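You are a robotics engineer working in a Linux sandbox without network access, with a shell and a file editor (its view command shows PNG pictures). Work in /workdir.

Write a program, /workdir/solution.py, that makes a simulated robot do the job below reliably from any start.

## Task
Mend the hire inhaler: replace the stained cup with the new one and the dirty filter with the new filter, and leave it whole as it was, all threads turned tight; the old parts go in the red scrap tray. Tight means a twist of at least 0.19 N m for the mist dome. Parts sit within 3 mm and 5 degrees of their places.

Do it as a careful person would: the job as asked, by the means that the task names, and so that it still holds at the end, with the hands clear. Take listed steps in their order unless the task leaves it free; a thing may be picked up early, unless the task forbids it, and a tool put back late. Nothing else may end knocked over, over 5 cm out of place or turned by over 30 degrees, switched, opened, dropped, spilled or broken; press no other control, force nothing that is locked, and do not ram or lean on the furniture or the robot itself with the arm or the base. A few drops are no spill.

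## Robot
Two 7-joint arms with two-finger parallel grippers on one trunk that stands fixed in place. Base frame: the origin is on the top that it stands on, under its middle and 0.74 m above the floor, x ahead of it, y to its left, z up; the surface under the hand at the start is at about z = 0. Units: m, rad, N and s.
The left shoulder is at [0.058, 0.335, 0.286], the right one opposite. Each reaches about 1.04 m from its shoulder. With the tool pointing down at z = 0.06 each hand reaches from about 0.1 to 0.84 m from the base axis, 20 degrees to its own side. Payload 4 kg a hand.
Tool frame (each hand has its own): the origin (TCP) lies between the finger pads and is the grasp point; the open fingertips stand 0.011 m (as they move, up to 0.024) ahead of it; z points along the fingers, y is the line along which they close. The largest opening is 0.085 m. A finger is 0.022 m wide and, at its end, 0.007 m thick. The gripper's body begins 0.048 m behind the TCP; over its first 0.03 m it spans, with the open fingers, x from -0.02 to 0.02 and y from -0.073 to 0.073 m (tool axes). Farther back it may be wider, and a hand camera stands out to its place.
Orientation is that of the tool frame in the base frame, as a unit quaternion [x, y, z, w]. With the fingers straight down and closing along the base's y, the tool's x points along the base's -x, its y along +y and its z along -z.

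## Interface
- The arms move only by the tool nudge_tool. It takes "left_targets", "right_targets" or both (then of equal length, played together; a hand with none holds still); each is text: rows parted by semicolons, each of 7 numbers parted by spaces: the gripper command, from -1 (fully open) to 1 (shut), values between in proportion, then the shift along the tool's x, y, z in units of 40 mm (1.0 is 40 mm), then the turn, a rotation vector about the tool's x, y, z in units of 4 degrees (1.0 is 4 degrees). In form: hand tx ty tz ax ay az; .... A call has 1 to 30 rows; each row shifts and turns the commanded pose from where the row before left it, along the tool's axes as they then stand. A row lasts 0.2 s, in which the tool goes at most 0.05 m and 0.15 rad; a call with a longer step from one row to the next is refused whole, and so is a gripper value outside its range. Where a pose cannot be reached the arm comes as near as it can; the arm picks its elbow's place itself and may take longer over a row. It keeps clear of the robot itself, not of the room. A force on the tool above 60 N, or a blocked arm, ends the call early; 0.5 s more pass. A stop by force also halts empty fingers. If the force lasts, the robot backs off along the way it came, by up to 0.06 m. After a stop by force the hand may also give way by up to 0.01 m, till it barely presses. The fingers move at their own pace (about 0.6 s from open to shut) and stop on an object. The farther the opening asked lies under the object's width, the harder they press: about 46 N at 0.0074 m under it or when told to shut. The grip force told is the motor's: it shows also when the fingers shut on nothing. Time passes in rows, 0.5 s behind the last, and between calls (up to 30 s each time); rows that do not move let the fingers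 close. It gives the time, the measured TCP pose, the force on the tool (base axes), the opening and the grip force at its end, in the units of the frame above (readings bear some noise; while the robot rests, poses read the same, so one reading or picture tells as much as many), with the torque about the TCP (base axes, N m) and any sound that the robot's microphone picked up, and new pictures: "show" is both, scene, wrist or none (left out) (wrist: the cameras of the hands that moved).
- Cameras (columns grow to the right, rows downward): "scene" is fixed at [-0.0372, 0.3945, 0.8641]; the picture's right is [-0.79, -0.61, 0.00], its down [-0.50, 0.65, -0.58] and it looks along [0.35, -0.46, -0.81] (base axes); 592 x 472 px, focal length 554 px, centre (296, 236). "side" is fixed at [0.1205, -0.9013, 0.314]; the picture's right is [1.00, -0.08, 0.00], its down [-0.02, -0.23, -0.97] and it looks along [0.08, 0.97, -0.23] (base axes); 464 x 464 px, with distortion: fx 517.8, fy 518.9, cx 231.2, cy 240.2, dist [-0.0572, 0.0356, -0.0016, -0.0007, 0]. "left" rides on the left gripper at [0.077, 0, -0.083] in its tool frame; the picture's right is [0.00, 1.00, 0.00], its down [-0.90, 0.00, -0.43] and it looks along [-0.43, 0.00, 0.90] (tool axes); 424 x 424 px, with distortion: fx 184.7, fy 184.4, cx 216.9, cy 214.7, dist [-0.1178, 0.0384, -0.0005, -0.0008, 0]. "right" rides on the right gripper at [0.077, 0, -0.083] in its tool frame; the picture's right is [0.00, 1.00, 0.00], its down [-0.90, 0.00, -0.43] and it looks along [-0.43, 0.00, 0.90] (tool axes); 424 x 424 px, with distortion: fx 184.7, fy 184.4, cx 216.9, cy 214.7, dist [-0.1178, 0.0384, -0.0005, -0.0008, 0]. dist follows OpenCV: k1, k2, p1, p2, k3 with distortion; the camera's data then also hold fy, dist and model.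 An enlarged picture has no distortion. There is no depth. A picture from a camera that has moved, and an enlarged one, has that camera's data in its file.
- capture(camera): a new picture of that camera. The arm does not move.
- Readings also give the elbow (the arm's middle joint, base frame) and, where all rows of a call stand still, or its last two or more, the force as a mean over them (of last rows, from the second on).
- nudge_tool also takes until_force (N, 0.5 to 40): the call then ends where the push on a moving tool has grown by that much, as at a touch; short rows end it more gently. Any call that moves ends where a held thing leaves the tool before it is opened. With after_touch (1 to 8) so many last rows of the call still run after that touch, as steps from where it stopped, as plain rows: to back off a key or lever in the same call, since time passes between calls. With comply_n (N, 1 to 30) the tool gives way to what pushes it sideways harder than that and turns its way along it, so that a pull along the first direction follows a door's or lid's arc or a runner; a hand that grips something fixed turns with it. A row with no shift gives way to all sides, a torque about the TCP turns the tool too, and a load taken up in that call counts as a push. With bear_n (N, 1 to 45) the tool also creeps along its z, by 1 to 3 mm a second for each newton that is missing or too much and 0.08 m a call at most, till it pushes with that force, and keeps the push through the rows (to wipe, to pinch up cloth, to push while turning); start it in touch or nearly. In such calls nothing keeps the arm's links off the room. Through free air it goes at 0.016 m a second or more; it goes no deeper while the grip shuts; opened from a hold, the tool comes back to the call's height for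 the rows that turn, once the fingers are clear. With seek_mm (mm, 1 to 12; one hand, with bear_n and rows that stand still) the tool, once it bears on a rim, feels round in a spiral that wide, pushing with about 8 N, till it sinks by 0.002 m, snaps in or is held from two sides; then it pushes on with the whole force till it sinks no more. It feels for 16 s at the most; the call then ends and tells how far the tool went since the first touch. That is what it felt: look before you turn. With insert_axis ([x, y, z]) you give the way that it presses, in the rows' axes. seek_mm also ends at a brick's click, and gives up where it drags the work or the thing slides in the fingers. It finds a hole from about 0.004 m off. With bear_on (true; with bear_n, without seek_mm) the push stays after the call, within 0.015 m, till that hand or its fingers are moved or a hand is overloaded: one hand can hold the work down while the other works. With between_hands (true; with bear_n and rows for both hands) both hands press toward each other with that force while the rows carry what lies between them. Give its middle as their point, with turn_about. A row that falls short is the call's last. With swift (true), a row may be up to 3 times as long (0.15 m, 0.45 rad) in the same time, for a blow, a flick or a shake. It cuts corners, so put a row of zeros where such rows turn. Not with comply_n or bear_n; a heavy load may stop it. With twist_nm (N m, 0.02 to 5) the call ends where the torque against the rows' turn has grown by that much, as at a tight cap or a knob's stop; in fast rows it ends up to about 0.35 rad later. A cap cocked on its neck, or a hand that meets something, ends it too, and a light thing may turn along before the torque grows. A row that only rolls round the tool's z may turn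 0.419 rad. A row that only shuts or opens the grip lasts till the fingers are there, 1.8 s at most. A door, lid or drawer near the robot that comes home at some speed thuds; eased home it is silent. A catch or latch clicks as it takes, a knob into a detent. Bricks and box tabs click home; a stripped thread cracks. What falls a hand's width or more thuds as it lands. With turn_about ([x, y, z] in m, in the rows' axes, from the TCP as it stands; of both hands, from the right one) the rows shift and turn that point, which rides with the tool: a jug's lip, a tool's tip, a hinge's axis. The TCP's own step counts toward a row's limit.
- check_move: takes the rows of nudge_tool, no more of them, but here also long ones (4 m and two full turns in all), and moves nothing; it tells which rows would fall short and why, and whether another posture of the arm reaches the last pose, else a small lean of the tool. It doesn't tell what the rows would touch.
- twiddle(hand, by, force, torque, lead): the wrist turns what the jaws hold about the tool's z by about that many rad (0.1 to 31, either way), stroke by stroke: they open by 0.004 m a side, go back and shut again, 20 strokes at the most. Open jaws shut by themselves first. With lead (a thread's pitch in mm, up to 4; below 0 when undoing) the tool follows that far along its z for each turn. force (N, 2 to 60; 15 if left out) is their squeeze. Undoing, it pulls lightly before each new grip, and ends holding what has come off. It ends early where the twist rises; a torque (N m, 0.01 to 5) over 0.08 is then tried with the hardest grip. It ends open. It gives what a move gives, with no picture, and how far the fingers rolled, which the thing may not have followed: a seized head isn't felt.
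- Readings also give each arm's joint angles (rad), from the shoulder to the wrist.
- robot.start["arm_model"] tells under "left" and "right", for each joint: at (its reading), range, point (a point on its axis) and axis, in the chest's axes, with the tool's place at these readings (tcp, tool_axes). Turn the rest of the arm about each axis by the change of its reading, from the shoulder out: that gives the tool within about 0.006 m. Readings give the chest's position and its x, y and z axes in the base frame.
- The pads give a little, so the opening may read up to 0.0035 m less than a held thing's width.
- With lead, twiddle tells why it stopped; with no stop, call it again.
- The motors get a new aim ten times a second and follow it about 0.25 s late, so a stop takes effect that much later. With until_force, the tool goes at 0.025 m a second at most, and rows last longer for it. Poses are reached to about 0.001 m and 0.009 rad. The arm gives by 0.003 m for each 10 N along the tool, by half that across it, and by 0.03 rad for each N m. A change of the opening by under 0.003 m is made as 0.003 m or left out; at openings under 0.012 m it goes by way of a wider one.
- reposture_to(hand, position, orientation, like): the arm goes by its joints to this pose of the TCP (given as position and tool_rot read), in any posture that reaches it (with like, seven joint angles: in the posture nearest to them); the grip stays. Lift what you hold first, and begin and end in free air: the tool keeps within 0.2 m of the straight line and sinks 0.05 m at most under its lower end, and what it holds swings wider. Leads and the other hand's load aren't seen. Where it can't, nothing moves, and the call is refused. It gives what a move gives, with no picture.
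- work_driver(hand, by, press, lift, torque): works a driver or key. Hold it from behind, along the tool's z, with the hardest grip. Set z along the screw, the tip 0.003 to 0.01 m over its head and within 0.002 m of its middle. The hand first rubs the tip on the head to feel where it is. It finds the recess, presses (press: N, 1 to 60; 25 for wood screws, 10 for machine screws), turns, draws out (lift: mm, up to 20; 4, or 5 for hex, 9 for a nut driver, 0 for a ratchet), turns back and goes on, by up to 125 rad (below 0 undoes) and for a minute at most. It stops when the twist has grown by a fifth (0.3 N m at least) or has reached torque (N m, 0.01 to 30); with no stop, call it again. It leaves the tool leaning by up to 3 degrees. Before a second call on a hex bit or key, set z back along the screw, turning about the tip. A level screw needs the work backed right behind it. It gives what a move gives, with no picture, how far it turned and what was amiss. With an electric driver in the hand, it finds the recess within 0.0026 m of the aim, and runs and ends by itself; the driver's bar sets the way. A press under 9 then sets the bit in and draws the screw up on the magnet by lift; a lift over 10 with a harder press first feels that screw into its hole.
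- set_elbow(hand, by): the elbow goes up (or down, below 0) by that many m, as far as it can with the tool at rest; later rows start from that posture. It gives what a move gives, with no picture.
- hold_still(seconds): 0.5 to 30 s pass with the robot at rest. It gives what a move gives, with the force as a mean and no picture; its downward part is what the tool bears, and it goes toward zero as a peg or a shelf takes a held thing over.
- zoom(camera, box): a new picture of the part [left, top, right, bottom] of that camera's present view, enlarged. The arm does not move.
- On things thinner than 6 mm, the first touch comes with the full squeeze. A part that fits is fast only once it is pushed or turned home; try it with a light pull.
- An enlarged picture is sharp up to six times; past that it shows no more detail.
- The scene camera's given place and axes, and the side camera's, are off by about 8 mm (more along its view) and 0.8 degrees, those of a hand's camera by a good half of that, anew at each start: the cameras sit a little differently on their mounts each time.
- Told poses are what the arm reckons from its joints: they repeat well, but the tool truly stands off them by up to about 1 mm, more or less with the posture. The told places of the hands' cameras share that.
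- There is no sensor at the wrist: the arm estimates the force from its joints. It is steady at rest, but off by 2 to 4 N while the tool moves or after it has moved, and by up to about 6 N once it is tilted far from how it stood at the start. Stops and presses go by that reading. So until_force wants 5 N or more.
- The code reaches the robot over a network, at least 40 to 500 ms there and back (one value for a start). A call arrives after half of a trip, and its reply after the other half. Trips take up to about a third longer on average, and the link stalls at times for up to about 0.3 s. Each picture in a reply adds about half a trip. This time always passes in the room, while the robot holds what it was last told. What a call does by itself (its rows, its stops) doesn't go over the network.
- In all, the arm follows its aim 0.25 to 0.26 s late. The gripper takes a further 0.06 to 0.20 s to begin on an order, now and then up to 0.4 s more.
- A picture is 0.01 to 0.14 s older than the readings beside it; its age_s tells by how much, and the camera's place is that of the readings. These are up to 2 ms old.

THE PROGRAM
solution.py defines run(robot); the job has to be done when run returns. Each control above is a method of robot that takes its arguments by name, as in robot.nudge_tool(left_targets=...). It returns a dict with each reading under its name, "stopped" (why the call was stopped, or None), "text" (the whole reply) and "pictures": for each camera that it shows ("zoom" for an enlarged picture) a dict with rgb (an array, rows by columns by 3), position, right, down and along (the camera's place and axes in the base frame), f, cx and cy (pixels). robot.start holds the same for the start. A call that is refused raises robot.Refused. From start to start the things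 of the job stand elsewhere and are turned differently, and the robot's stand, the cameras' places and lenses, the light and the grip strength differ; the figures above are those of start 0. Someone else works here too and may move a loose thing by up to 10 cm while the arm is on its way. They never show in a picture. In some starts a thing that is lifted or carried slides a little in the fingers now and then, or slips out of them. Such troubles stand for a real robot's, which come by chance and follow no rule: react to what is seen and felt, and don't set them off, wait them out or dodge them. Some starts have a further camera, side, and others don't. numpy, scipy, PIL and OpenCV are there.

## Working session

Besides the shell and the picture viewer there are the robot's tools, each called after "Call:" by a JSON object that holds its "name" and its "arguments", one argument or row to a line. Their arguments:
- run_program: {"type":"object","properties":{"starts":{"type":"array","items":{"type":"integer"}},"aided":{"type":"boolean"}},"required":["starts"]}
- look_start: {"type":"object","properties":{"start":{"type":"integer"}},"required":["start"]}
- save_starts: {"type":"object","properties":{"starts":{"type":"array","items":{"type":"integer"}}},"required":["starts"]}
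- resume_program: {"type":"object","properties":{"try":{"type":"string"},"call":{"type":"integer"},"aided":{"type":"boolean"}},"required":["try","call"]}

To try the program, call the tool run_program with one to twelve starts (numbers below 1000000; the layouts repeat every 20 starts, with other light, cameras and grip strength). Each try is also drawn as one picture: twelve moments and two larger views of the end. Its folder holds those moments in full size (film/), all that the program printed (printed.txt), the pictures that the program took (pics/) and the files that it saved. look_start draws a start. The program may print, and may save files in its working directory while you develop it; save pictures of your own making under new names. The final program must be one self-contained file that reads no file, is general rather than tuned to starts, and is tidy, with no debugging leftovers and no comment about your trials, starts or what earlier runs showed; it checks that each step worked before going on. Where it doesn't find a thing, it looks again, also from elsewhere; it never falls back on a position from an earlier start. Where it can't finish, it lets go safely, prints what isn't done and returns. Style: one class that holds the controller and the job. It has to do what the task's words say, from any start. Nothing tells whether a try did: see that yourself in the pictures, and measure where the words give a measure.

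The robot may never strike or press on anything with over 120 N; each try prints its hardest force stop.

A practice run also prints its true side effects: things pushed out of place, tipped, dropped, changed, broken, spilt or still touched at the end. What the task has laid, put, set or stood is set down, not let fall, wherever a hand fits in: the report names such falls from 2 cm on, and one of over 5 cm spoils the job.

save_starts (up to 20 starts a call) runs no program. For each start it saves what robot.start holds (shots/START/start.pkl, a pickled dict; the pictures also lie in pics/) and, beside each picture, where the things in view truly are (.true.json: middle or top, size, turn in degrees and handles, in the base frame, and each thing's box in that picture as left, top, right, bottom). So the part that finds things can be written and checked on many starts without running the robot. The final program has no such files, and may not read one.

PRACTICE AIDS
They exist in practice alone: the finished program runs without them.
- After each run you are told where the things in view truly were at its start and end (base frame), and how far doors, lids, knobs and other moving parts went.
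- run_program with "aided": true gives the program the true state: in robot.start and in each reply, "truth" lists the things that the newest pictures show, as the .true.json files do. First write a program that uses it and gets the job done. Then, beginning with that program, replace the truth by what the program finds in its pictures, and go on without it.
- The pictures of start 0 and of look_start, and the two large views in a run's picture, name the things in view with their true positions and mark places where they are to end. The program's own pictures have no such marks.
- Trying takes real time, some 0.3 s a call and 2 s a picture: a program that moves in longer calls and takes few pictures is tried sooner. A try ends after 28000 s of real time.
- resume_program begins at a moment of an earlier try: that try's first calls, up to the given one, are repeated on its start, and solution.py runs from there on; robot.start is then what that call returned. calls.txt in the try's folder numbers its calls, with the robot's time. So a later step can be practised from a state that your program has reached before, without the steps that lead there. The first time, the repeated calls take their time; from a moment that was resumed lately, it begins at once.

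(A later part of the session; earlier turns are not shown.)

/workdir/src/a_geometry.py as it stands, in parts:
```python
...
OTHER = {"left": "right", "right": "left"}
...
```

```bash
cd /workdir; cat > dev/pr.sh <<'E'
#!/bin/bash
sed -e "s/: the force on the tool changed by as much as was asked//" -e "s/; the commanded pose [^\"']*//" -e "s/'s line, as far along as the tool got//" -e "s/ (1 is at the shoulder)//" -e "s/another posture of the arm reaches the last pose/OTHER POSTURE/" -e 's/T=\[[^]]*, \([-0-9.]*\)\]/T=\1/' -e "s/'size': \[[^]]*\], //" -e "s/'until_force'/uf/" "$@" | cut -c1-${W:-230}
E
dev/pr.sh runs/020_start23/log.txt | grep -v picture | sed -n '28,125p'
```

```text
49 overlook/travel t=83 r p=[ 0.3156 -0.0998  0.3136] y=42.1 l=-11.8 F=[-0.1, 1.5, -0.3] T=-0.07 o=0.0853 gf=0.0 q=[0.2, -0.0, -0.5, 1.9, -0.0, 1.1, 0.0]  
52 overlook/travel t=86 r p=[0.1479 0.1025 0.3126] y=78.4 l=-11.3 F=[0.7, 1.2, -0.8] T=0.09 o=0.0853 gf=0.0 q=[0.7, 0.3, -0.8, 1.6, 0.3, 1.1, -0.2]  
   truth {'name': 'mist dome', 'centre': [0.207, 0.076, 0.09], 'yaw': -91.0, 'tilt': 0, 'foot_top_z': [0.062, 0.118]}
   truth {'name': 'filter cap', 'centre': [0.206, -0.029, 0.071], 'yaw': -91.0, 'tilt': 0, 'foot_top_z': [0.055, 0.086]}
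   truth {'name': 'stained cup', 'centre': [0.207, 0.076, 0.071], 'yaw': -91.0, 'tilt': 0, 'foot_top_z': [0.052, 0.09]}
   truth {'name': 'new cup', 'centre': [0.304, -0.007, 0.019], 'yaw': 163.0, 'tilt': 0, 'foot_top_z': [0.0, 0.038]}
   truth {'name': 'new filter', 'centre': [0.079, 0.227, 0.014], 'yaw': 98.0, 'tilt': 0, 'foot_top_z': [0.0, 0.028]}
55 circle_inhaler/travel t=91 r p=[ 0.206  -0.0269  0.2594] y=-1.3 l=-0.1 F=[0.8, -0.8, -0.1] T=-0.01 o=0.0853 gf=0.0 q=[0.6, 0.2, -0.5, 1.9, 0.1, 1.1, -1.2]  
58 circle_inhaler/travel t=95 r p=[0.2068 0.0239 0.1905] y=-64.3 l=0.1 F=[1.2, 1.0, 1.2] T=0.05 o=0.0853 gf=0.0 q=[0.9, 0.3, -0.4, 1.9, 0.2, 0.9, -2.5]  
61 circle_inhaler/travel t=99 r p=[0.2067 0.0234 0.1908] y=21.5 l=-0.1 F=[0.9, -0.1, -0.4] T=0.0 o=0.0853 gf=0.1 q=[0.6, 0.4, -0.8, 1.9, 0.3, 1.0, -1.1]  
64 circle_inhaler/travel t=104 r p=[0.207  0.0234 0.1898] y=113.6 l=-0.1 F=[3.3, 0.9, 0.3] T=-0.04 o=0.0853 gf=0.2 q=[0.4, 0.6, -1.2, 1.9, 0.6, 1.1, 0.2]  
67 circle_inhaler/travel t=108 r p=[0.2071 0.0236 0.1901] y=-160.7 l=0.1 F=[0.5, -0.4, -0.4] T=-0.09 o=0.0853 gf=0.0 q=[0.3, 0.9, -1.6, 1.9, 0.9, 1.4, 1.4]  
70 circle_inhaler/travel t=112 r p=[0.2075 0.0736 0.2602] y=136.2 l=0.1 F=[0.4, 0.9, 0.6] T=-0.09 o=0.0853 gf=0.0 q=[0.5, 0.7, -1.3, 1.6, 0.6, 1.4, 0.6]  
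73 take_dome_off/aim_at/peer/travel t=120 r p=[0.1959 0.1508 0.2598] y=-76.5 l=-0.1 F=[0.0, 0.4, -0.2] T=0.12 o=0.0704 gf=0.0 q=[1.1, 0.5, -0.3, 1.4, 0.1, 1.3, -2.7]  
74 take_dome_off/aim_at/peer/travel t=122 r p=[0.1958 0.1524 0.1924] y=-81.5 l=0.0 F=[1.1, -1.1, 0.3] T=0.06 o=0.0704 gf=0.0 q=[1.1, 0.6, -0.3, 1.5, 0.2, 1.1, -2.8]  
   truth {'name': 'mist dome', 'centre': [0.207, 0.076, 0.09], 'yaw': -91.0, 'tilt': 0, 'foot_top_z': [0.062, 0.118]}
78 take_dome_off/grasp/travel t=124 r p=[0.2074 0.0759 0.1921] y=-81.6 l=0.2 F=[0.6, 0.8, -0.2] T=0.08 o=0.0704 gf=0.1 q=[1.0, 0.4, -0.3, 1.7, 0.1, 1.0, -2.8]  
79 take_dome_off/grasp t=126 r p=[0.2067 0.0756 0.1773] y=-81.5 l=0.0 F=[-0.2, -0.2, 0.3] T=0.05 o=0.0704 gf=0.0 q=[1.0, 0.4, -0.3, 1.8, 0.1, 1.0, -2.8]  
81 take_dome_off/grasp/lower t=130 r p=[0.2065 0.0754 0.1007] y=-81.6 l=0.0 F=[0.2, 1.0, -0.2] T=-0.01 o=0.0704 gf=0.1 q=[1.1, 0.6, -0.2, 1.8, 0.1, 0.7, -2.8] {uf: 7} 
82 take_dome_off/grasp/lower/ease t=132 r p=[0.2065 0.0757 0.1002] y=-81.5 l=0.0 F=[1.2, -0.9, 0.9] T=0.01 o=0.0704 gf=0.2 q=[1.1, 0.6, -0.2, 1.8, 0.1, 0.7, -2.8]  
83 take_dome_off/grasp/set_jaws t=133 r p=[0.2077 0.076  0.1005] y=-81.7 l=0.2 F=[3.4, -0.9, 1.4] T=0.0 o=0.0561 gf=48.6 q=[1.1, 0.6, -0.2, 1.8, 0.1, 0.7, -2.8]  
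84 take_dome_off t=135 r p=[0.2077 0.076  0.1005] y=-81.6 l=0.1 F=[3.1, -2.3, 11.3] T=0.01 o=0.0561 gf=48.9 q=[1.1, 0.6, -0.2, 1.8, 0.1, 0.7, -2.8] {'bear_n': 12} 
85 take_dome_off/screw/roll t=138 r p=[0.2072 0.0766 0.1006] y=-53.3 l=0.3 F=[0.9, -1.6, 11.1] T=-0.01 o=0.0555 gf=45.9 q=[1.0, 0.6, -0.3, 1.8, 0.2, 0.8, -2.4] {'bear_n': 12} 
86 take_dome_off/relax/rise t=139 r p=[0.2072 0.0766 0.1006] y=-53.1 l=0.1 F=[1.6, 0.2, 5.9] T=0.08 o=0.0555 gf=45.4 q=[1.0, 0.6, -0.3, 1.8, 0.2, 0.8, -2.4]  
87 take_dome_off/screw/roll t=144 r p=[0.2085 0.0768 0.1028] y=-138.1 l=0.4 F=[4.0, -0.5, 6.0] T=0.07 o=0.0555 gf=45.5 q=[0.5, 1.1, -1.4, 1.8, 1.1, 1.3, 1.7]  
88 take_dome_off/gives_way t=145 r p=[0.2085 0.0768 0.1028] y=-138.1 l=0.3 F=[5.8, -0.1, 1.1] T=0.02 o=0.0555 gf=45.8 q=[0.5, 1.1, -1.4, 1.8, 1.1, 1.3, 1.7]  
89 take_dome_off/ease t=147 r p=[0.2085 0.0768 0.1027] y=-138.1 l=0.3 F=[5.4, -0.4, 6.6] T=-0.02 o=0.0555 gf=45.0 q=[0.5, 1.1, -1.4, 1.8, 1.1, 1.3, 1.7]  
90 take_dome_off/screw/relax/rise t=148 r p=[0.2085 0.0767 0.1027] y=-138.1 l=0.3 F=[4.2, 2.2, 1.2] T=0.02 o=0.0555 gf=45.5 q=[0.5, 1.1, -1.4, 1.8, 1.1, 1.3, 1.7]  
91 take_dome_off/screw/set_jaws t=149 r p=[0.2085 0.0767 0.1026] y=-138.1 l=0.4 F=[0.3, -0.5, -0.7] T=-0.03 o=0.0704 gf=0.1 q=[0.5, 1.1, -1.4, 1.8, 1.1, 1.3, 1.7]  
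92 take_dome_off/screw/roll t=154 r p=[0.2064 0.0759 0.1024] y=-82.3 l=0.0 F=[0.9, -1.1, 0.0] T=-0.02 o=0.0704 gf=0.0 q=[1.9, 0.8, 1.1, 1.9, -0.8, 1.0, -1.9]  
93 take_dome_off/screw t=155 r p=[0.2067 0.0758 0.1022] y=-82.0 l=0.0 F=[0.9, -1.4, 0.2] T=-0.03 o=0.0704 gf=0.1 q=[1.9, 0.8, 1.1, 1.9, -0.8, 1.0, -1.9]  
94 take_dome_off/screw t=156 r p=[0.2067 0.0758 0.1022] y=-82.0 l=0.0 F=[1.0, -1.3, 0.2] T=-0.02 o=0.0704 gf=0.1 q=[1.9, 0.8, 1.1, 1.9, -0.8, 1.0, -1.9]  
95 take_dome_off/screw/set_jaws t=158 r p=[0.2081 0.0754 0.1024] y=-82.0 l=0.0 F=[5.9, 1.8, 0.5] T=-0.04 o=0.0555 gf=48.7 q=[1.9, 0.8, 1.1, 1.9, -0.8, 1.0, -1.9]  
96 take_dome_off/screw/roll t=163 r p=[0.2071 0.0754 0.1042] y=-138.1 l=0.1 F=[1.0, -0.8, -0.4] T=-0.08 o=0.0552 gf=48.6 q=[0.9, 0.6, -0.4, 1.8, 0.3, 0.8, 2.3]  
97 take_dome_off/gives_way t=164 r p=[0.2072 0.0752 0.1053] y=-138.2 l=0.1 F=[-0.2, -0.6, -0.2] T=-0.13 o=0.0552 gf=48.9 q=[0.9, 0.6, -0.4, 1.8, 0.3, 0.8, 2.3]  
   inhand mist dome [-0.0003  0.0008 -0.0012] 0
99 take_dome_off/lift/lift/rise t=167 r p=[0.2071 0.0751 0.1463] y=-138.2 l=0.1 F=[2.0, 0.1, -0.9] T=0.09 o=0.0552 gf=48.6 q=[0.9, 0.5, -0.5, 1.8, 0.3, 0.9, 2.4]  
101 take_dome_off/park/peer/travel t=174 r p=[0.3098 0.0205 0.0964] y=50.3 l=0.5 F=[0.5, 0.5, -1.3] T=0.06 o=0.0552 gf=48.8 q=[1.1, 0.6, 0.3, 1.9, -0.2, 0.7, 0.1]  
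   inhand mist dome [-0.0007 -0.0003 -0.0011] 1
105 take_dome_off/park/set_down/travel t=177 r p=[0.3601 0.0797 0.0784] y=50.1 l=0.3 F=[1.8, 1.6, -0.1] T=0.01 o=0.0552 gf=48.3 q=[1.1, 0.7, 0.3, 1.6, -0.2, 0.8, 0.1]  
106 take_dome_off/park/set_down t=178 r p=[0.3597 0.0804 0.0712] y=49.8 l=0.2 F=[0.3, -0.2, 2.5] T=-0.04 o=0.0552 gf=49.0 q=[1.1, 0.7, 0.3, 1.6, -0.2, 0.8, 0.1]  
107 take_dome_off/park/set_down/lower t=181 r p=[0.3603 0.0799 0.0376] y=49.8 l=0.2 F=[0.8, -0.9, 0.5] T=-0.09 o=0.0552 gf=48.6 q=[1.1, 0.8, 0.2, 1.6, -0.3, 0.8, 0.1] {uf: 6} ["stopped in row 10 (right hand)"]
108 take_dome_off/park/set_down/lower/ease t=182 r p=[0.3603 0.08   0.0376] y=49.8 l=0.2 F=[1.1, -1.0, 0.5] T=-0.08 o=0.0552 gf=48.5 q=[1.1, 0.8, 0.2, 1.6, -0.3, 0.8, 0.1]  
109 take_dome_off/park/set_down/release/set_jaws t=184 r p=[0.3597 0.0801 0.038 ] y=49.8 l=0.2 F=[-0.5, -0.1, 0.2] T=-0.09 o=0.0701 gf=0.1 q=[1.1, 0.8, 0.2, 1.6, -0.3, 0.8, 0.1]  
110 take_dome_off/park/set_down/release/rise t=186 r p=[0.3597 0.0804 0.1254] y=49.8 l=0.2 F=[0.0, 1.1, -0.2] T=0.03 o=0.0704 gf=0.0 q=[1.1, 0.7, 0.3, 1.6, -0.2, 1.0, 0.1]  
112 scrap/aim_at/withdraw/travel t=194 r p=[ 0.4533 -0.5004  0.3415] y=-24.1 l=0.0 F=[3.2, -0.3, 1.7] T=0.0 o=0.0704 gf=0.0 q=[0.1, 0.3, 0.8, 1.4, -0.2, 1.5, 0.2]  
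113 scrap/aim_at/withdraw/travel t=196 r p=[ 0.4186 -0.5477  0.3413] y=-31.3 l=0.0 F=[2.6, -0.9, 0.7] T=0.01 o=0.0704 gf=0.0 q=[0.1, 0.3, 0.8, 1.5, -0.2, 1.5, 0.2]  
114 scrap/aim_at/withdraw/unfold/rise t=198 r p=[ 0.4191 -0.5487  0.3708] y=-31.2 l=0.0 F=[-0.2, 0.1, 1.3] T=0.03 o=0.0704 gf=0.1 q=[0.0, 0.3, 0.8, 1.4, -0.2, 1.6, 0.2]  
115 scrap/aim_at/withdraw/unfold t=201 r p=[ 0.4181 -0.5496  0.3694] y=-31.4 l=-0.1 F=[0.4, -1.7, 0.1] T=-0.04 o=0.0704 gf=0.1 q=[-0.5, 0.3, 0.0, 1.4, -0.0, 1.5, 0.0]  
116 scrap/aim_at/withdraw/unfold t=202 r p=[ 0.4183 -0.5499  0.34  ] y=-31.5 l=-0.0 F=[-1.3, -0.5, -0.6] T=-0.02 o=0.0701 gf=0.0 q=[-0.5, 0.3, 0.0, 1.4, -0.0, 1.4, 0.0]  
118 scrap/aim_at/peer/travel t=208 l p=[0.1671 0.1457 0.1438] y=-59.9 l=5.2 F=[-1.8, -2.3, -2.0] T=0.17 o=0.0493 gf=0.1 q=[0.4, 0.2, -0.7, 2.4, 0.2, 0.7, -0.2]  
   truth {'name': 'stained cup', 'centre': [0.208, 0.076, 0.071], 'yaw': -91.0, 'tilt': 0, 'foot_top_z': [0.052, 0.09]}
122 scrap/grasp/travel t=212 l p=[0.2094 0.0747 0.1365] y=-59.8 l=5.3 F=[-1.0, 0.9, -1.4] T=0.29 o=0.0493 gf=0.0 q=[0.5, 0.4, -0.7, 2.1, 0.3, 0.8, -0.4]  
123 scrap/grasp t=213 l p=[0.2087 0.0752 0.1204] y=-59.7 l=5.0 F=[0.2, -1.3, -3.2] T=0.44 o=0.0493 gf=0.0 q=[0.5, 0.4, -0.7, 2.2, 0.4, 0.8, -0.4]  
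125 scrap/grasp/lower t=215 l p=[0.2095 0.0748 0.1003] y=-59.8 l=4.8 F=[-2.0, -0.5, -0.4] T=0.27 o=0.0493 gf=0.0 q=[0.6, 0.5, -0.6, 2.2, 0.4, 0.7, -0.4] {uf: 7} 
126 scrap/grasp/lower/ease t=216 l p=[0.2098 0.0748 0.1007] y=-59.6 l=4.7 F=[-1.9, -0.6, -0.4] T=0.27 o=0.0493 gf=0.1 q=[0.6, 0.5, -0.6, 2.2, 0.4, 0.7, -0.4]  
127 scrap/grasp/set_jaws t=217 l p=[0.2097 0.0748 0.1007] y=-59.6 l=4.7 F=[-1.7, -0.2, -0.7] T=0.29 o=0.0357 gf=24.3 q=[0.6, 0.5, -0.6, 2.2, 0.4, 0.7, -0.4]  
   inhand stained cup [-0.0004 -0.0005  0.    ] 0
129 scrap/lift/lift/rise t=220 l p=[0.2095 0.0744 0.135 ] y=-59.6 l=4.7 F=[-0.5, 0.3, -2.7] T=0.12 o=0.0357 gf=23.8 q=[0.5, 0.4, -0.7, 2.1, 0.3, 0.8, -0.3]  
131 scrap/peer/travel t=225 l p=[ 0.1982 -0.2607  0.0757] y=-40.3 l=4.9 F=[-1.5, -0.5, 0.7] T=0.27 o=0.0357 gf=23.1 q=[1.1, 1.0, -0.5, 1.0, 0.4, 1.2, -0.8]  
   inhand stained cup [-0.0001 -0.0004 -0.001 ] 0
135 scrap/set_down/travel t=228 l p=[ 0.2105 -0.27    0.0922] y=-40.2 l=5.0 F=[-1.1, 0.2, 0.6] T=0.2 o=0.0357 gf=23.4 q=[1.1, 1.0, -0.5, 1.0, 0.4, 1.3, -0.8]  
136 scrap/set_down t=229 l p=[ 0.2104 -0.2701  0.0853] y=-39.8 l=4.7 F=[0.5, -0.9, -1.9] T=0.24 o=0.0357 gf=23.5 q=[1.1, 1.0, -0.5, 1.0, 0.4, 1.3, -0.8]  
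137 scrap/set_down/lower t=232 l p=[ 0.2102 -0.2706  0.0526] y=-39.8 l=4.7 F=[-0.4, -2.1, -1.5] T=0.04 o=0.0357 gf=24.1 q=[1.1, 1.1, -0.5, 1.0, 0.4, 1.2, -0.8] {uf: 6} ["stopped in row 10 (left hand)"]
138 scrap/set_down/lower/gives_way t=233 l p=[ 0.2102 -0.2709  0.0526] y=-39.8 l=4.6 F=[-0.8, -0.9, 2.8] T=0.05 o=0.0357 gf=23.3 q=[1.1, 1.1, -0.4, 1.0, 0.4, 1.2, -0.8]  
139 scrap/set_down/lower/ease t=234 l p=[ 0.2105 -0.2704  0.0526] y=-39.8 l=4.7 F=[-1.1, -2.9, 0.8] T=0.02 o=0.0357 gf=23.5 q=[1.1, 1.1, -0.5, 1.0, 0.4, 1.2, -0.8]  
140 scrap/set_down/release/set_jaws t=236 l p=[ 0.2106 -0.27    0.0517] y=-39.8 l=4.7 F=[0.3, 0.0, -0.2] T=0.15 o=0.0496 gf=0.1 q=[1.1, 1.1, -0.5, 1.0, 0.4, 1.2, -0.8]  
141 scrap/set_down/release/rise t=237 l p=[ 0.2101 -0.2703  0.0845] y=-39.8 l=4.6 F=[0.0, -0.2, -2.9] T=0.16 o=0.0496 gf=0.0 q=[1.1, 1.0, -0.5, 1.0, 0.4, 1.3, -0.8]  
143 scrap/peer/travel t=238 l p=[ 0.1924 -0.2547  0.0791] y=-39.8 l=4.6 F=[0.5, -1.1, 0.1] T=0.36 o=0.0496 gf=0.0 q=[1.1, 1.0, -0.5, 1.1, 0.4, 1.2, -0.8]  
   truth {'name': 'stained cup', 'centre': [0.21, -0.269, 0.023], 'yaw': -71.0, 'tilt': 0, 'foot_top_z': [0.004, 0.042]}
146 take_cap_off/aim_at/withdraw/travel t=242 l p=[ 0.1923 -0.255   0.079 ] y=-39.8 l=4.7 F=[-0.8, -1.0, -3.4] T=0.09 o=0.0496 gf=0.1 q=[1.3, 0.9, -0.1, 1.1, 0.0, 1.2, -0.6] {'by': 0.2} ['left hand out of reach, approached as far 
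147 take_cap_off/aim_at/withdraw/travel t=244 l p=[ 0.1924 -0.2549  0.0788] y=-39.8 l=4.7 F=[-0.8, -1.0, -3.5] T=0.09 o=0.0496 gf=0.2 q=[1.3, 0.9, -0.1, 1.1, 0.0, 1.2, -0.6] {'by': 0.2} ['left hand out of reach, approached as far 
148 take_cap_off/aim_at/withdraw/travel t=245 l p=[ 0.1924 -0.2549  0.0789] y=-39.8 l=4.7 F=[-0.7, -0.9, -3.6] T=0.1 o=0.0496 gf=0.1 q=[1.3, 0.9, -0.1, 1.1, 0.0, 1.2, -0.6] {'by': 0.2} ['left hand out of reach, approached as far a
## Trouble: the left hand finds no clear way.
149 let_go/set_jaws t=246 l p=[ 0.1924 -0.2549  0.0788] y=-39.8 l=4.7 F=[-0.7, -1.1, -3.5] T=0.09 o=0.0577 gf=0.2 q=[1.3, 0.9, -0.1, 1.1, 0.0, 1.2, -0.6]  
150 let_go/rise t=248 l p=[ 0.193  -0.2554  0.1495] y=-39.8 l=4.7 F=[-0.6, 1.4, -2.7] T=0.15 o=0.0577 gf=0.1 q=[1.3, 0.9, -0.1, 1.0, 0.0, 1.3, -0.6]  
151 take_cap_off/aim_at/withdraw/travel t=251 l p=[ 0.193  -0.2553  0.1491] y=-39.8 l=4.7 F=[-0.1, 1.3, -2.2] T=0.11 o=0.0577 gf=0.1 q=[1.3, 0.9, -0.1, 1.0, 0.0, 1.3, -0.6] {'by': 0.2} ['left hand out of reach, approached as far a
152 take_cap_off/aim_at/withdraw/travel t=252 l p=[ 0.193  -0.2553  0.149 ] y=-39.8 l=4.7 F=[-0.2, 1.1, -2.4] T=0.11 o=0.0577 gf=0.0 q=[1.3, 0.9, -0.1, 1.0, 0.0, 1.3, -0.6] {'by': 0.2} ['left hand out of reach, approached as far a
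153 take_cap_off/aim_at/withdraw/travel t=254 l p=[ 0.193  -0.2553  0.149 ] y=-39.8 l=4.7 F=[-0.4, 1.2, -2.3] T=0.11 o=0.0577 gf=0.0 q=[1.3, 0.9, -0.1, 1.0, 0.0, 1.3, -0.6] {'by': 0.2} ['left hand out of reach, approached as far a
## Trouble: the left hand finds no clear way.
154 let_go/set_jaws t=255 l p=[ 0.193  -0.2553  0.149 ] y=-39.8 l=4.7 F=[-0.2, 0.9, -2.3] T=0.11 o=0.0657 gf=0.0 q=[1.3, 0.9, -0.1, 1.0, 0.0, 1.3, -0.6]  
155 let_go/rise t=257 l p=[ 0.1931 -0.2554  0.2199] y=-39.8 l=4.7 F=[-0.4, -0.7, -3.3] T=0.15 o=0.0657 gf=0.0 q=[1.3, 0.8, -0.1, 0.9, 0.0, 1.5, -0.6]  
156 take_cap_off/aim_at/withdraw/travel t=259 l p=[ 0.193  -0.2553  0.2193] y=-39.8 l=4.7 F=[0.3, 0.1, -3.2] T=0.17 o=0.0657 gf=0.1 q=[1.3, 0.8, -0.1, 0.9, 0.0, 1.5, -0.6] {'by': 0.2} ['left hand out of reach, approached as far as
157 take_cap_off/aim_at/withdraw/travel t=261 l p=[ 0.193  -0.2553  0.2193] y=-39.8 l=4.7 F=[0.2, 0.0, -3.1] T=0.17 o=0.0657 gf=0.0 q=[1.3, 0.8, -0.1, 0.9, 0.0, 1.5, -0.6] {'by': 0.2} ['left hand out of reach, approached as far as
158 take_cap_off/aim_at/withdraw/travel t=262 l p=[ 0.193  -0.2553  0.2193] y=-39.8 l=4.7 F=[0.2, 0.1, -3.2] T=0.17 o=0.0657 gf=0.0 q=[1.3, 0.8, -0.1, 0.9, 0.0, 1.5, -0.6] {'by': 0.2} ['left hand out of reach, approached as far as
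## Trouble: the left hand finds no clear way.
159 take_cap_off/aim_at/withdraw/travel t=264 l p=[ 0.1931 -0.2553  0.2193] y=-39.8 l=4.7 F=[0.2, 0.0, -3.2] T=0.16 o=0.0657 gf=0.1 q=[1.3, 0.8, -0.1, 0.9, 0.0, 1.5, -0.6] {'by': 0.2} ['left hand out of reach, approached as far as
160 take_cap_off/aim_at/withdraw/travel t=266 l p=[ 0.193  -0.2553  0.2193] y=-39.8 l=4.7 F=[0.2, 0.0, -3.1] T=0.17 o=0.0657 gf=0.0 q=[1.3, 0.8, -0.1, 0.9, 0.0, 1.5, -0.6] {'by': 0.2} ['left hand out of reach, approached as far as
161 take_cap_off/aim_at/withdraw/travel t=267 l p=[ 0.193  -0.2553  0.2193] y=-39.8 l=4.7 F=[0.1, 0.1, -3.1] T=0.17 o=0.0657 gf=0.0 q=[1.3, 0.8, -0.1, 0.9, 0.0, 1.5, -0.6] {'by': 0.2} ['left hand out of reach, approached as far as
## Trouble: the left hand finds no clear way.
162 take_cap_off/aim_at/withdraw/travel t=269 l p=[ 0.193  -0.2553  0.2193] y=-39.8 l=4.7 F=[0.3, 0.2, -3.3] T=0.17 o=0.0657 gf=0.0 q=[1.3, 0.8, -0.1, 0.9, 0.0, 1.5, -0.6] {'by': 0.2} ['left hand out of reach, approached as far as
163 take_cap_off/aim_at/withdraw/travel t=271 l p=[ 0.1931 -0.2553  0.2193] y=-39.8 l=4.7 F=[0.1, 0.1, -3.2] T=0.17 o=0.0657 gf=0.0 q=[1.3, 0.8, -0.1, 0.9, 0.0, 1.5, -0.6] {'by': 0.2} ['left hand out of reach, approached as far as
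164 take_cap_off/aim_at/withdraw/travel t=272 l p=[ 0.193  -0.2553  0.2193] y=-39.8 l=4.7 F=[0.3, 0.0, -3.2] T=0.17 o=0.0657 gf=0.0 q=[1.3, 0.8, -0.1, 0.9, 0.0, 1.5, -0.6] {'by': 0.2} ['left hand out of reach, approached as far as
## Trouble: the left hand finds no clear way.
165 take_cap_off/aim_at/withdraw/travel t=274 l p=[ 0.1931 -0.2553  0.2193] y=-39.8 l=4.7 F=[0.2, 0.2, -3.0] T=0.17 o=0.0657 gf=0.0 q=[1.3, 0.8, -0.1, 0.9, 0.0, 1.5, -0.6] {'by': 0.2} ['left hand out of reach, approached as far as
166 take_cap_off/aim_at/withdraw/travel t=276 l p=[ 0.193  -0.2553  0.2193] y=-39.8 l=4.7 F=[0.3, 0.0, -3.1] T=0.17 o=0.0657 gf=0.0 q=[1.3, 0.8, -0.1, 0.9, 0.0, 1.5, -0.6] {'by': 0.2} ['left hand out of reach, approached as far as
167 take_cap_off/aim_at/withdraw/travel t=277 l p=[ 0.193  -0.2553  0.2193] y=-39.8 l=4.7 F=[0.2, 0.0, -3.1] T=0.17 o=0.0657 gf=0.1 q=[1.3, 0.8, -0.1, 0.9, 0.0, 1.5, -0.6] {'by': 0.2} ['left hand out of reach, approached as far as
## Trouble: the left hand finds no clear way.
```

```bash
cd /workdir && ls . src dev && wc -l src/*.py dev/*.py && cat src/a_geometry.py src/b_parts.py
```

```text
.:
dev
old
pics
runs
shots
solution.py
src
start0

dev:
aid.py
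base.py
exp.py
exp2.py
exp_job.py
exp_lib.py
log.py
mont.py
plan_test.py
pr.sh
rect.py
truth.py

src:
a_geometry.py
b_parts.py
c_motion.py
d_looking.py
f_job.py
  163 src/a_geometry.py
  104 src/b_parts.py
  243 src/c_motion.py
   60 src/d_looking.py
  429 src/f_job.py
   60 dev/aid.py
   59 dev/base.py
   18 dev/exp.py
   19 dev/exp2.py
   84 dev/exp_job.py
   49 dev/exp_lib.py
   36 dev/log.py
   13 dev/mont.py
   25 dev/plan_test.py
   21 dev/rect.py
   17 dev/truth.py
 1400 total
import re
from types import SimpleNamespace as Record

import cv2
import numpy as np
from scipy import ndimage
from scipy.optimize import least_squares
from scipy.spatial.transform import Rotation

HANDS = ("left", "right")
OTHER = {"left": "right", "right": "left"}
SIDE = {"left": 1.0, "right": -1.0}
UP = np.array([0.0, 0.0, 1.0])

# The robot's build.
SHOULDER = {hand: np.array([0.06, 0.33 * SIDE[hand], 0.286]) for hand in HANDS}
UPPER_ARM, FOREARM, WRIST_TO_TCP = 0.421, 0.314, 0.3095
WIDEST = 0.085
CAMERA_AT = np.array([0.077, 0.0, -0.083])
GIVE = 0.0003

# The inhaler's build. Its own x axis runs from the dome to the filter cap.
BODY_HALF = np.array([0.105, 0.065, 0.025])
BODY_TOP = 0.05
WELL_AT = np.array([-0.045, 0.005, 0.0])
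SOCKET_AT = np.array([0.060, 0.005, 0.0])
NECK_TOP, SOCKET_TOP = 0.074, 0.064
HOLD_AT = np.array([0.018, 0.005, BODY_TOP])
THREAD_LEAD, THREAD_ANGLE, TIGHT = 0.003 / (2 * np.pi), 3 * np.pi, 0.19
TRAY_HALF = np.array([0.075, 0.055, 0.014])
TRAY_FLOOR = 0.004
LEAFLET_HALF_WIDTH, LEAFLET_LENGTH, LEAFLET_DEPTH = 0.21, 0.30, 0.193
LEAFLET_LEAN = np.radians(28.0)


def wrap(angle):
    return (angle + np.pi) % (2 * np.pi) - np.pi


def length(vectors):
    return np.linalg.norm(vectors, axis=-1)


def unit(vectors):
    return vectors / np.maximum(length(vectors), 1e-9)[..., None]


def dot(a, b):
    return np.sum(a * b, axis=-1)


def pairs(first, second):
    return [values.ravel() for values in np.meshgrid(first, second)]


def heading(yaw):
    return np.stack([np.cos(yaw), np.sin(yaw), np.zeros_like(yaw)], -1)


def to_local(frame, points):
    return (points - frame.at) @ Rotation.from_euler("z", frame.yaw).as_matrix()


def to_base(frame, points):
    return frame.at + points @ Rotation.from_euler("z", frame.yaw).as_matrix().T


def tool_axes(yaw, lean):
    """Tool axes (as columns) with the camera on the side `yaw` and the wrist leaning to that side."""
    yaw, lean = np.broadcast_arrays(np.asarray(yaw, float), np.asarray(lean, float))
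    sin, cos = np.sin(lean)[..., None], np.cos(lean)[..., None]
    x, z = cos * heading(yaw) - sin * UP, -sin * heading(yaw) - cos * UP
    return np.stack([x, np.cross(z, x), z], -1)


def yaw_and_lean(axes):
    yaw = np.arctan2(axes[0, 1], -axes[1, 1])
    return yaw, np.arctan2(-axes[:, 2] @ heading(yaw), -axes[2, 2])


def bearing_of(hand, point):
    return np.arctan2(point[..., 1] - SHOULDER[hand][1], point[..., 0] - SHOULDER[hand][0])


def rest_pose(hand):
    bearing = np.float64(0.55 * SIDE[hand])
    return SHOULDER[hand] * [1, 1, 0] + 0.42 * heading(bearing) + 0.34 * UP, tool_axes(bearing, 0.0)


def tip_reach(opening):
    """How far the fingertips stand ahead of the TCP."""
    return np.interp(opening, [0.0, 0.017, 0.035, 0.055, 0.07, WIDEST], [0.024, 0.0243, 0.0232, 0.0202, 0.0164, 0.011])


def hand_balls(opening):
    """The hand as balls in the tool frame: rows of x, y, z and radius."""
    half, tip = opening / 2, tip_reach(opening)
    balls = [(0, 0, z, 0.042) for z in (-0.125, -0.15, -0.175, -0.2, -0.225)]
    balls += [(0, 0, z, 0.056) for z in (-0.27, -0.31)]
    balls += [(0.081, 0, -0.1, 0.022), (0.052, 0, -0.118, 0.014), (-0.042, 0, -0.095, 0.021), (-0.042, 0, -0.11, 0.021)]
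    balls += [(0.06, y, -0.152, 0.021) for y in (-0.03, 0, 0.03)]
    balls += [(0, 0, -0.066, 0.018)]
    for side in (-1, 1):
        balls += [(0, side * 0.026, -0.08, 0.02), (0, side * (0.008 + half / 2), (tip - 0.115) / 2, 0.006)]
        balls += [(x, side * (half + 0.0035), tip - 0.0035, 0.0035) for x in (-0.008, 0, 0.008)]
        balls += [(x, side * (half + 0.007), tip - back, 0.007) for x in (-0.005, 0.005) for back in (0.012, 0.022, 0.032)]
        low, high = np.array([half + 0.024, tip - 0.051]), np.array([0.054 + 0.25 * half, -0.062 - 0.6 * half])
        for y, z in ((half + 0.01, tip - 0.045), low, (low + high) / 2, high):
            balls += [(x, side * y, z, 0.01) for x in (-0.009, 0.009)]
    return np.array(balls)


def elbow_up(hand, tcp, axes):
    """The arm's posture with the elbow on top, for one pose or many, and how much room its joints have left."""
    wrist = tcp - WRIST_TO_TCP * axes[..., 2]
    span = wrist - SHOULDER[hand]
    reach = np.clip(length(span), 0.12, UPPER_ARM + FOREARM - 1e-4)
    bearing = np.arctan2(span[..., 1], span[..., 0])
    shoulder = np.arctan2(length(span[..., :2]), span[..., 2]) - np.arccos(
        (UPPER_ARM ** 2 + reach ** 2 - FOREARM ** 2) / (2 * UPPER_ARM * reach))
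    bend = np.arccos((reach ** 2 - UPPER_ARM ** 2 - FOREARM ** 2) / (2 * UPPER_ARM * FOREARM))
    out, across = heading(bearing), heading(bearing + np.pi / 2)
    elbow = SHOULDER[hand] + UPPER_ARM * (np.sin(shoulder)[..., None] * out + np.cos(shoulder)[..., None] * UP)
    forearm = unit(wrist - elbow)
    hinge = unit(np.cross(forearm, axes[..., 2]))
    twist = np.arctan2(dot(np.cross(across, hinge), forearm), dot(across, hinge))
    flex = np.arccos(np.clip(dot(forearm, axes[..., 2]), -1, 1))
    roll = np.arctan2(-dot(hinge, axes[..., 0]), -dot(hinge, axes[..., 1]))
    side = SIDE[hand]
    joints = np.stack([-side * bearing, shoulder, 0 * bend, bend, side * twist, flex, side * roll], -1)
    room = np.min([(length(span) - 0.25) * 5, (0.728 - length(span)) * 5, 1.98 - flex, (2.85 - abs(roll)) / 2,
                   (1.9 - abs(twist)) / 2, 2.4 - abs(bearing)], axis=0)
    return Record(joints=joints, room=room, elbow=elbow, wrist=wrist, bearing=bearing)


def box_gap(points, half):
    beyond = np.abs(points) - half
    return length(np.maximum(beyond, 0)) + np.minimum(beyond.max(-1), 0)


def cylinder_gap(points, foot, axis, radius, low, high):
    along = (points - foot) @ axis
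    out = length(points - foot - along[..., None] * axis)
    return box_gap(np.stack([out, along - (low + high) / 2], -1), np.array([radius, (high - low) / 2]))


def rod_gap(points, start, end, radius):
    share = np.clip((points - start) @ (end - start) / dot(end - start, end - start), 0, 1)
    return length(points - start - share[..., None] * (end - start)) - radius


def trunk_gap(points):
    """Distance to the fixed parts of the robot: the post with its plate, and the feet of the arms."""
    gaps = [cylinder_gap(points, np.zeros(3), UP, 0.048, 0, 0.09),
            box_gap(points - [-0.022, 0, 0.099], np.array([0.098, 0.028, 0.01])),
            rod_gap(points, np.array([0, 0, 0.1]), np.array([-0.24, 0, 1.0]), 0.025)]
    return np.min(gaps + [cylinder_gap(points, SHOULDER[hand], UP, 0.052, -0.3, 0.0) for hand in HANDS], axis=0)


def arm_gap(points, hand, tcp, axes, elbow):
    wrist = tcp - WRIST_TO_TCP * axes[:, 2]
    return np.min([rod_gap(points, SHOULDER[hand], elbow, 0.075), rod_gap(points, elbow, wrist, 0.07),
                   rod_gap(points, wrist, tcp - 0.07 * axes[:, 2], 0.1)], axis=0)


DOME, CAP, OLD_CUP, NEW_CUP, OLD_FILTER, NEW_FILTER = (
    "mist dome", "filter cap", "stained cup", "new cup", "dirty filter", "new filter")
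CUP_BUILD = dict(radius=0.018, height=0.038, solids=[(0.018, 0, 0.038)], tips=0.0245, shut=0.031, seat=WELL_AT + 0.052 * UP, mouth=NECK_TOP, rim=NECK_TOP)
FILTER_BUILD = dict(radius=0.0085, height=0.028, solids=[(0.0085, 0, 0.028)], tips=0.0145, shut=0.009, seat=SOCKET_AT + 0.052 * UP, mouth=SOCKET_TOP, rim=SOCKET_TOP)
BUILD = {
    DOME: Record(radius=0.0285, height=0.084, solids=[(0.0285, 0, 0.044), (0.0145, 0.044, 0.084)], tips=0.020, shut=0.0, seat=WELL_AT + 0.062 * UP, mouth=0.09, rim=NECK_TOP),
    CAP: Record(radius=0.017, height=0.031, solids=[(0.017, 0, 0.031)], tips=0.005, shut=0.0, seat=SOCKET_AT + 0.055 * UP, mouth=0.08, rim=SOCKET_TOP),
    OLD_CUP: Record(**CUP_BUILD), NEW_CUP: Record(**CUP_BUILD),
    OLD_FILTER: Record(**FILTER_BUILD), NEW_FILTER: Record(**FILTER_BUILD),
}
YAWS = np.radians(np.arange(-180.0, 180.0, 10.0))


def rim(axis, count):
    """Unit vectors all round an axis."""
    first = unit(np.cross(axis, [1.0, 0, 0] if abs(axis[0]) < 0.8 else [0, 1.0, 0]))
    angles = np.linspace(0, 2 * np.pi, count, endpoint=False)[:, None]
    return np.cos(angles) * first + np.sin(angles) * np.cross(axis, first)


def middle(part):
    return part.foot + BUILD[part.name].solids[0][2] / 2 * part.axis


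def upright(part):
    return part.axis[2] > np.cos(0.2)


def roomy(name):
    """The opening with which the jaws pass round a part."""
    return 2 * BUILD[name].radius + 0.013


def in_tool(part, tcp, axes):
    """A part's pose in the tool frame, once the jaws have centred it."""
    return Record(name=part.name, foot=(part.foot - tcp) @ axes * [1, 0, 1], axis=unit(part.axis @ axes * [1, 0, 1]))


def in_room(load, tcp, axes):
    return Record(name=load.name, foot=tcp + axes @ load.foot, axis=axes @ load.axis)


def load_balls(load):
    """Points on a held part, as balls without a radius."""
    points = [load.foot + height * load.axis + radius * rim(load.axis, 12)
              for radius, *heights in BUILD[load.name].solids for height in heights]
    return np.pad(np.vstack(points + [load.foot]), ((0, 0), (0, 1)))


def grips(part, most_lean, deep=False):
    """Tool poses that hold a part across its axis: by its upper end, as its seat needs, or else deep."""
    build, leans = BUILD[part.name], np.radians(np.arange(-most_lean, most_lean + 1, 5.0))
    standing = abs(part.axis[2]) > np.cos(0.2)
    yaws, leans = pairs(YAWS if standing else np.arctan2(part.axis[1], part.axis[0]) + np.array([0, np.pi]), leans)
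    lowest = part.foot + build.tips * part.axis
    if part.axis[2] < 0.5 or (deep and part.name != DOME):
        lowest = middle(part) - min(0.011, build.radius - 0.002) * UP
    axes = tool_axes(yaws, leans)
    pads = lowest + (0.009 * abs(np.sin(leans)) + 0.007 * np.cos(leans))[:, None] * UP
    return pads - (tip_reach(2 * build.radius) - 0.007) * axes[:, :, 2], axes, leans


def placings(load, point, erect=True):
    """Tool poses that rest a held part on a point: as near upright as the wrist allows, or else as it comes."""
    leans = wrap(np.arctan2(-load.axis[0], -load.axis[2]) + np.pi / 2 * np.array([0, 1, -1, 2]))
    lean = leans[abs(leans) < 1.1][0] if erect else leans[abs(leans).argmin()]
    axes = tool_axes(YAWS, lean)
    hang = (load_balls(load)[:, :3] @ axes[0, 2]).min()
    return point - (axes @ middle(load)) * [1, 1, 0] - hang * UP, axes


def paced(tcps, axes, most=None):
    """Spaces the poses of a route anew, one for each row, with an easy start and end."""
    turns = Rotation.from_matrix(axes)
    steps = turns[:-1].inv() * turns[1:]
    clock = np.append(0, np.cumsum(np.maximum(length(np.diff(tcps, axis=0)) / 0.03, steps.magnitude() / 0.13) + 1e-6))
    ease = min(1.0, clock[-1] / 2)
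    clock = clock + np.minimum(clock, ease) + np.maximum(clock - clock[-1] + ease, 0)
    count = min(int(clock[-1]) + 1, most or np.inf)
    places = np.interp(np.linspace(0, clock[-1], count + 1)[1:], clock, np.arange(len(clock)))
    before = np.minimum(places.astype(int), len(clock) - 2)
    shares = (places - before)[:, None]
    return (tcps[before] + shares * (tcps[before + 1] - tcps[before]),
            (turns[before] * Rotation.from_rotvec(shares * steps[before].as_rotvec())).as_matrix())


def project(view, points):
    """Picture coordinates of points, with the middle of the first pixel at (0, 0)."""
    local = (points - view.position) @ view.axes
    x, y = np.moveaxis(local[..., :2] / np.maximum(local[..., 2:], 0.01), -1, 0)
    k1, k2, p1, p2, k3 = view.dist
    square = np.minimum(x * x + y * y, 4.0)
    scale = 1 + square * (k1 + square * (k2 + square * k3))
    bent = [x * scale + 2 * p1 * x * y + p2 * (square + 2 * x * x), y * scale + p1 * (square + 2 * y * y) + 2 * p2 * x * y]
    return view.centre + view.focal * np.stack(bent, -1) - 0.5


def remount(view, error):
    """Puts a view's camera off its told place by a shift and a turn, both in its own axes."""
    position, axes = view.told
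    view.position, view.axes = position + axes @ error[:3], axes @ Rotation.from_rotvec(error[3:]).as_matrix()
    return view
```

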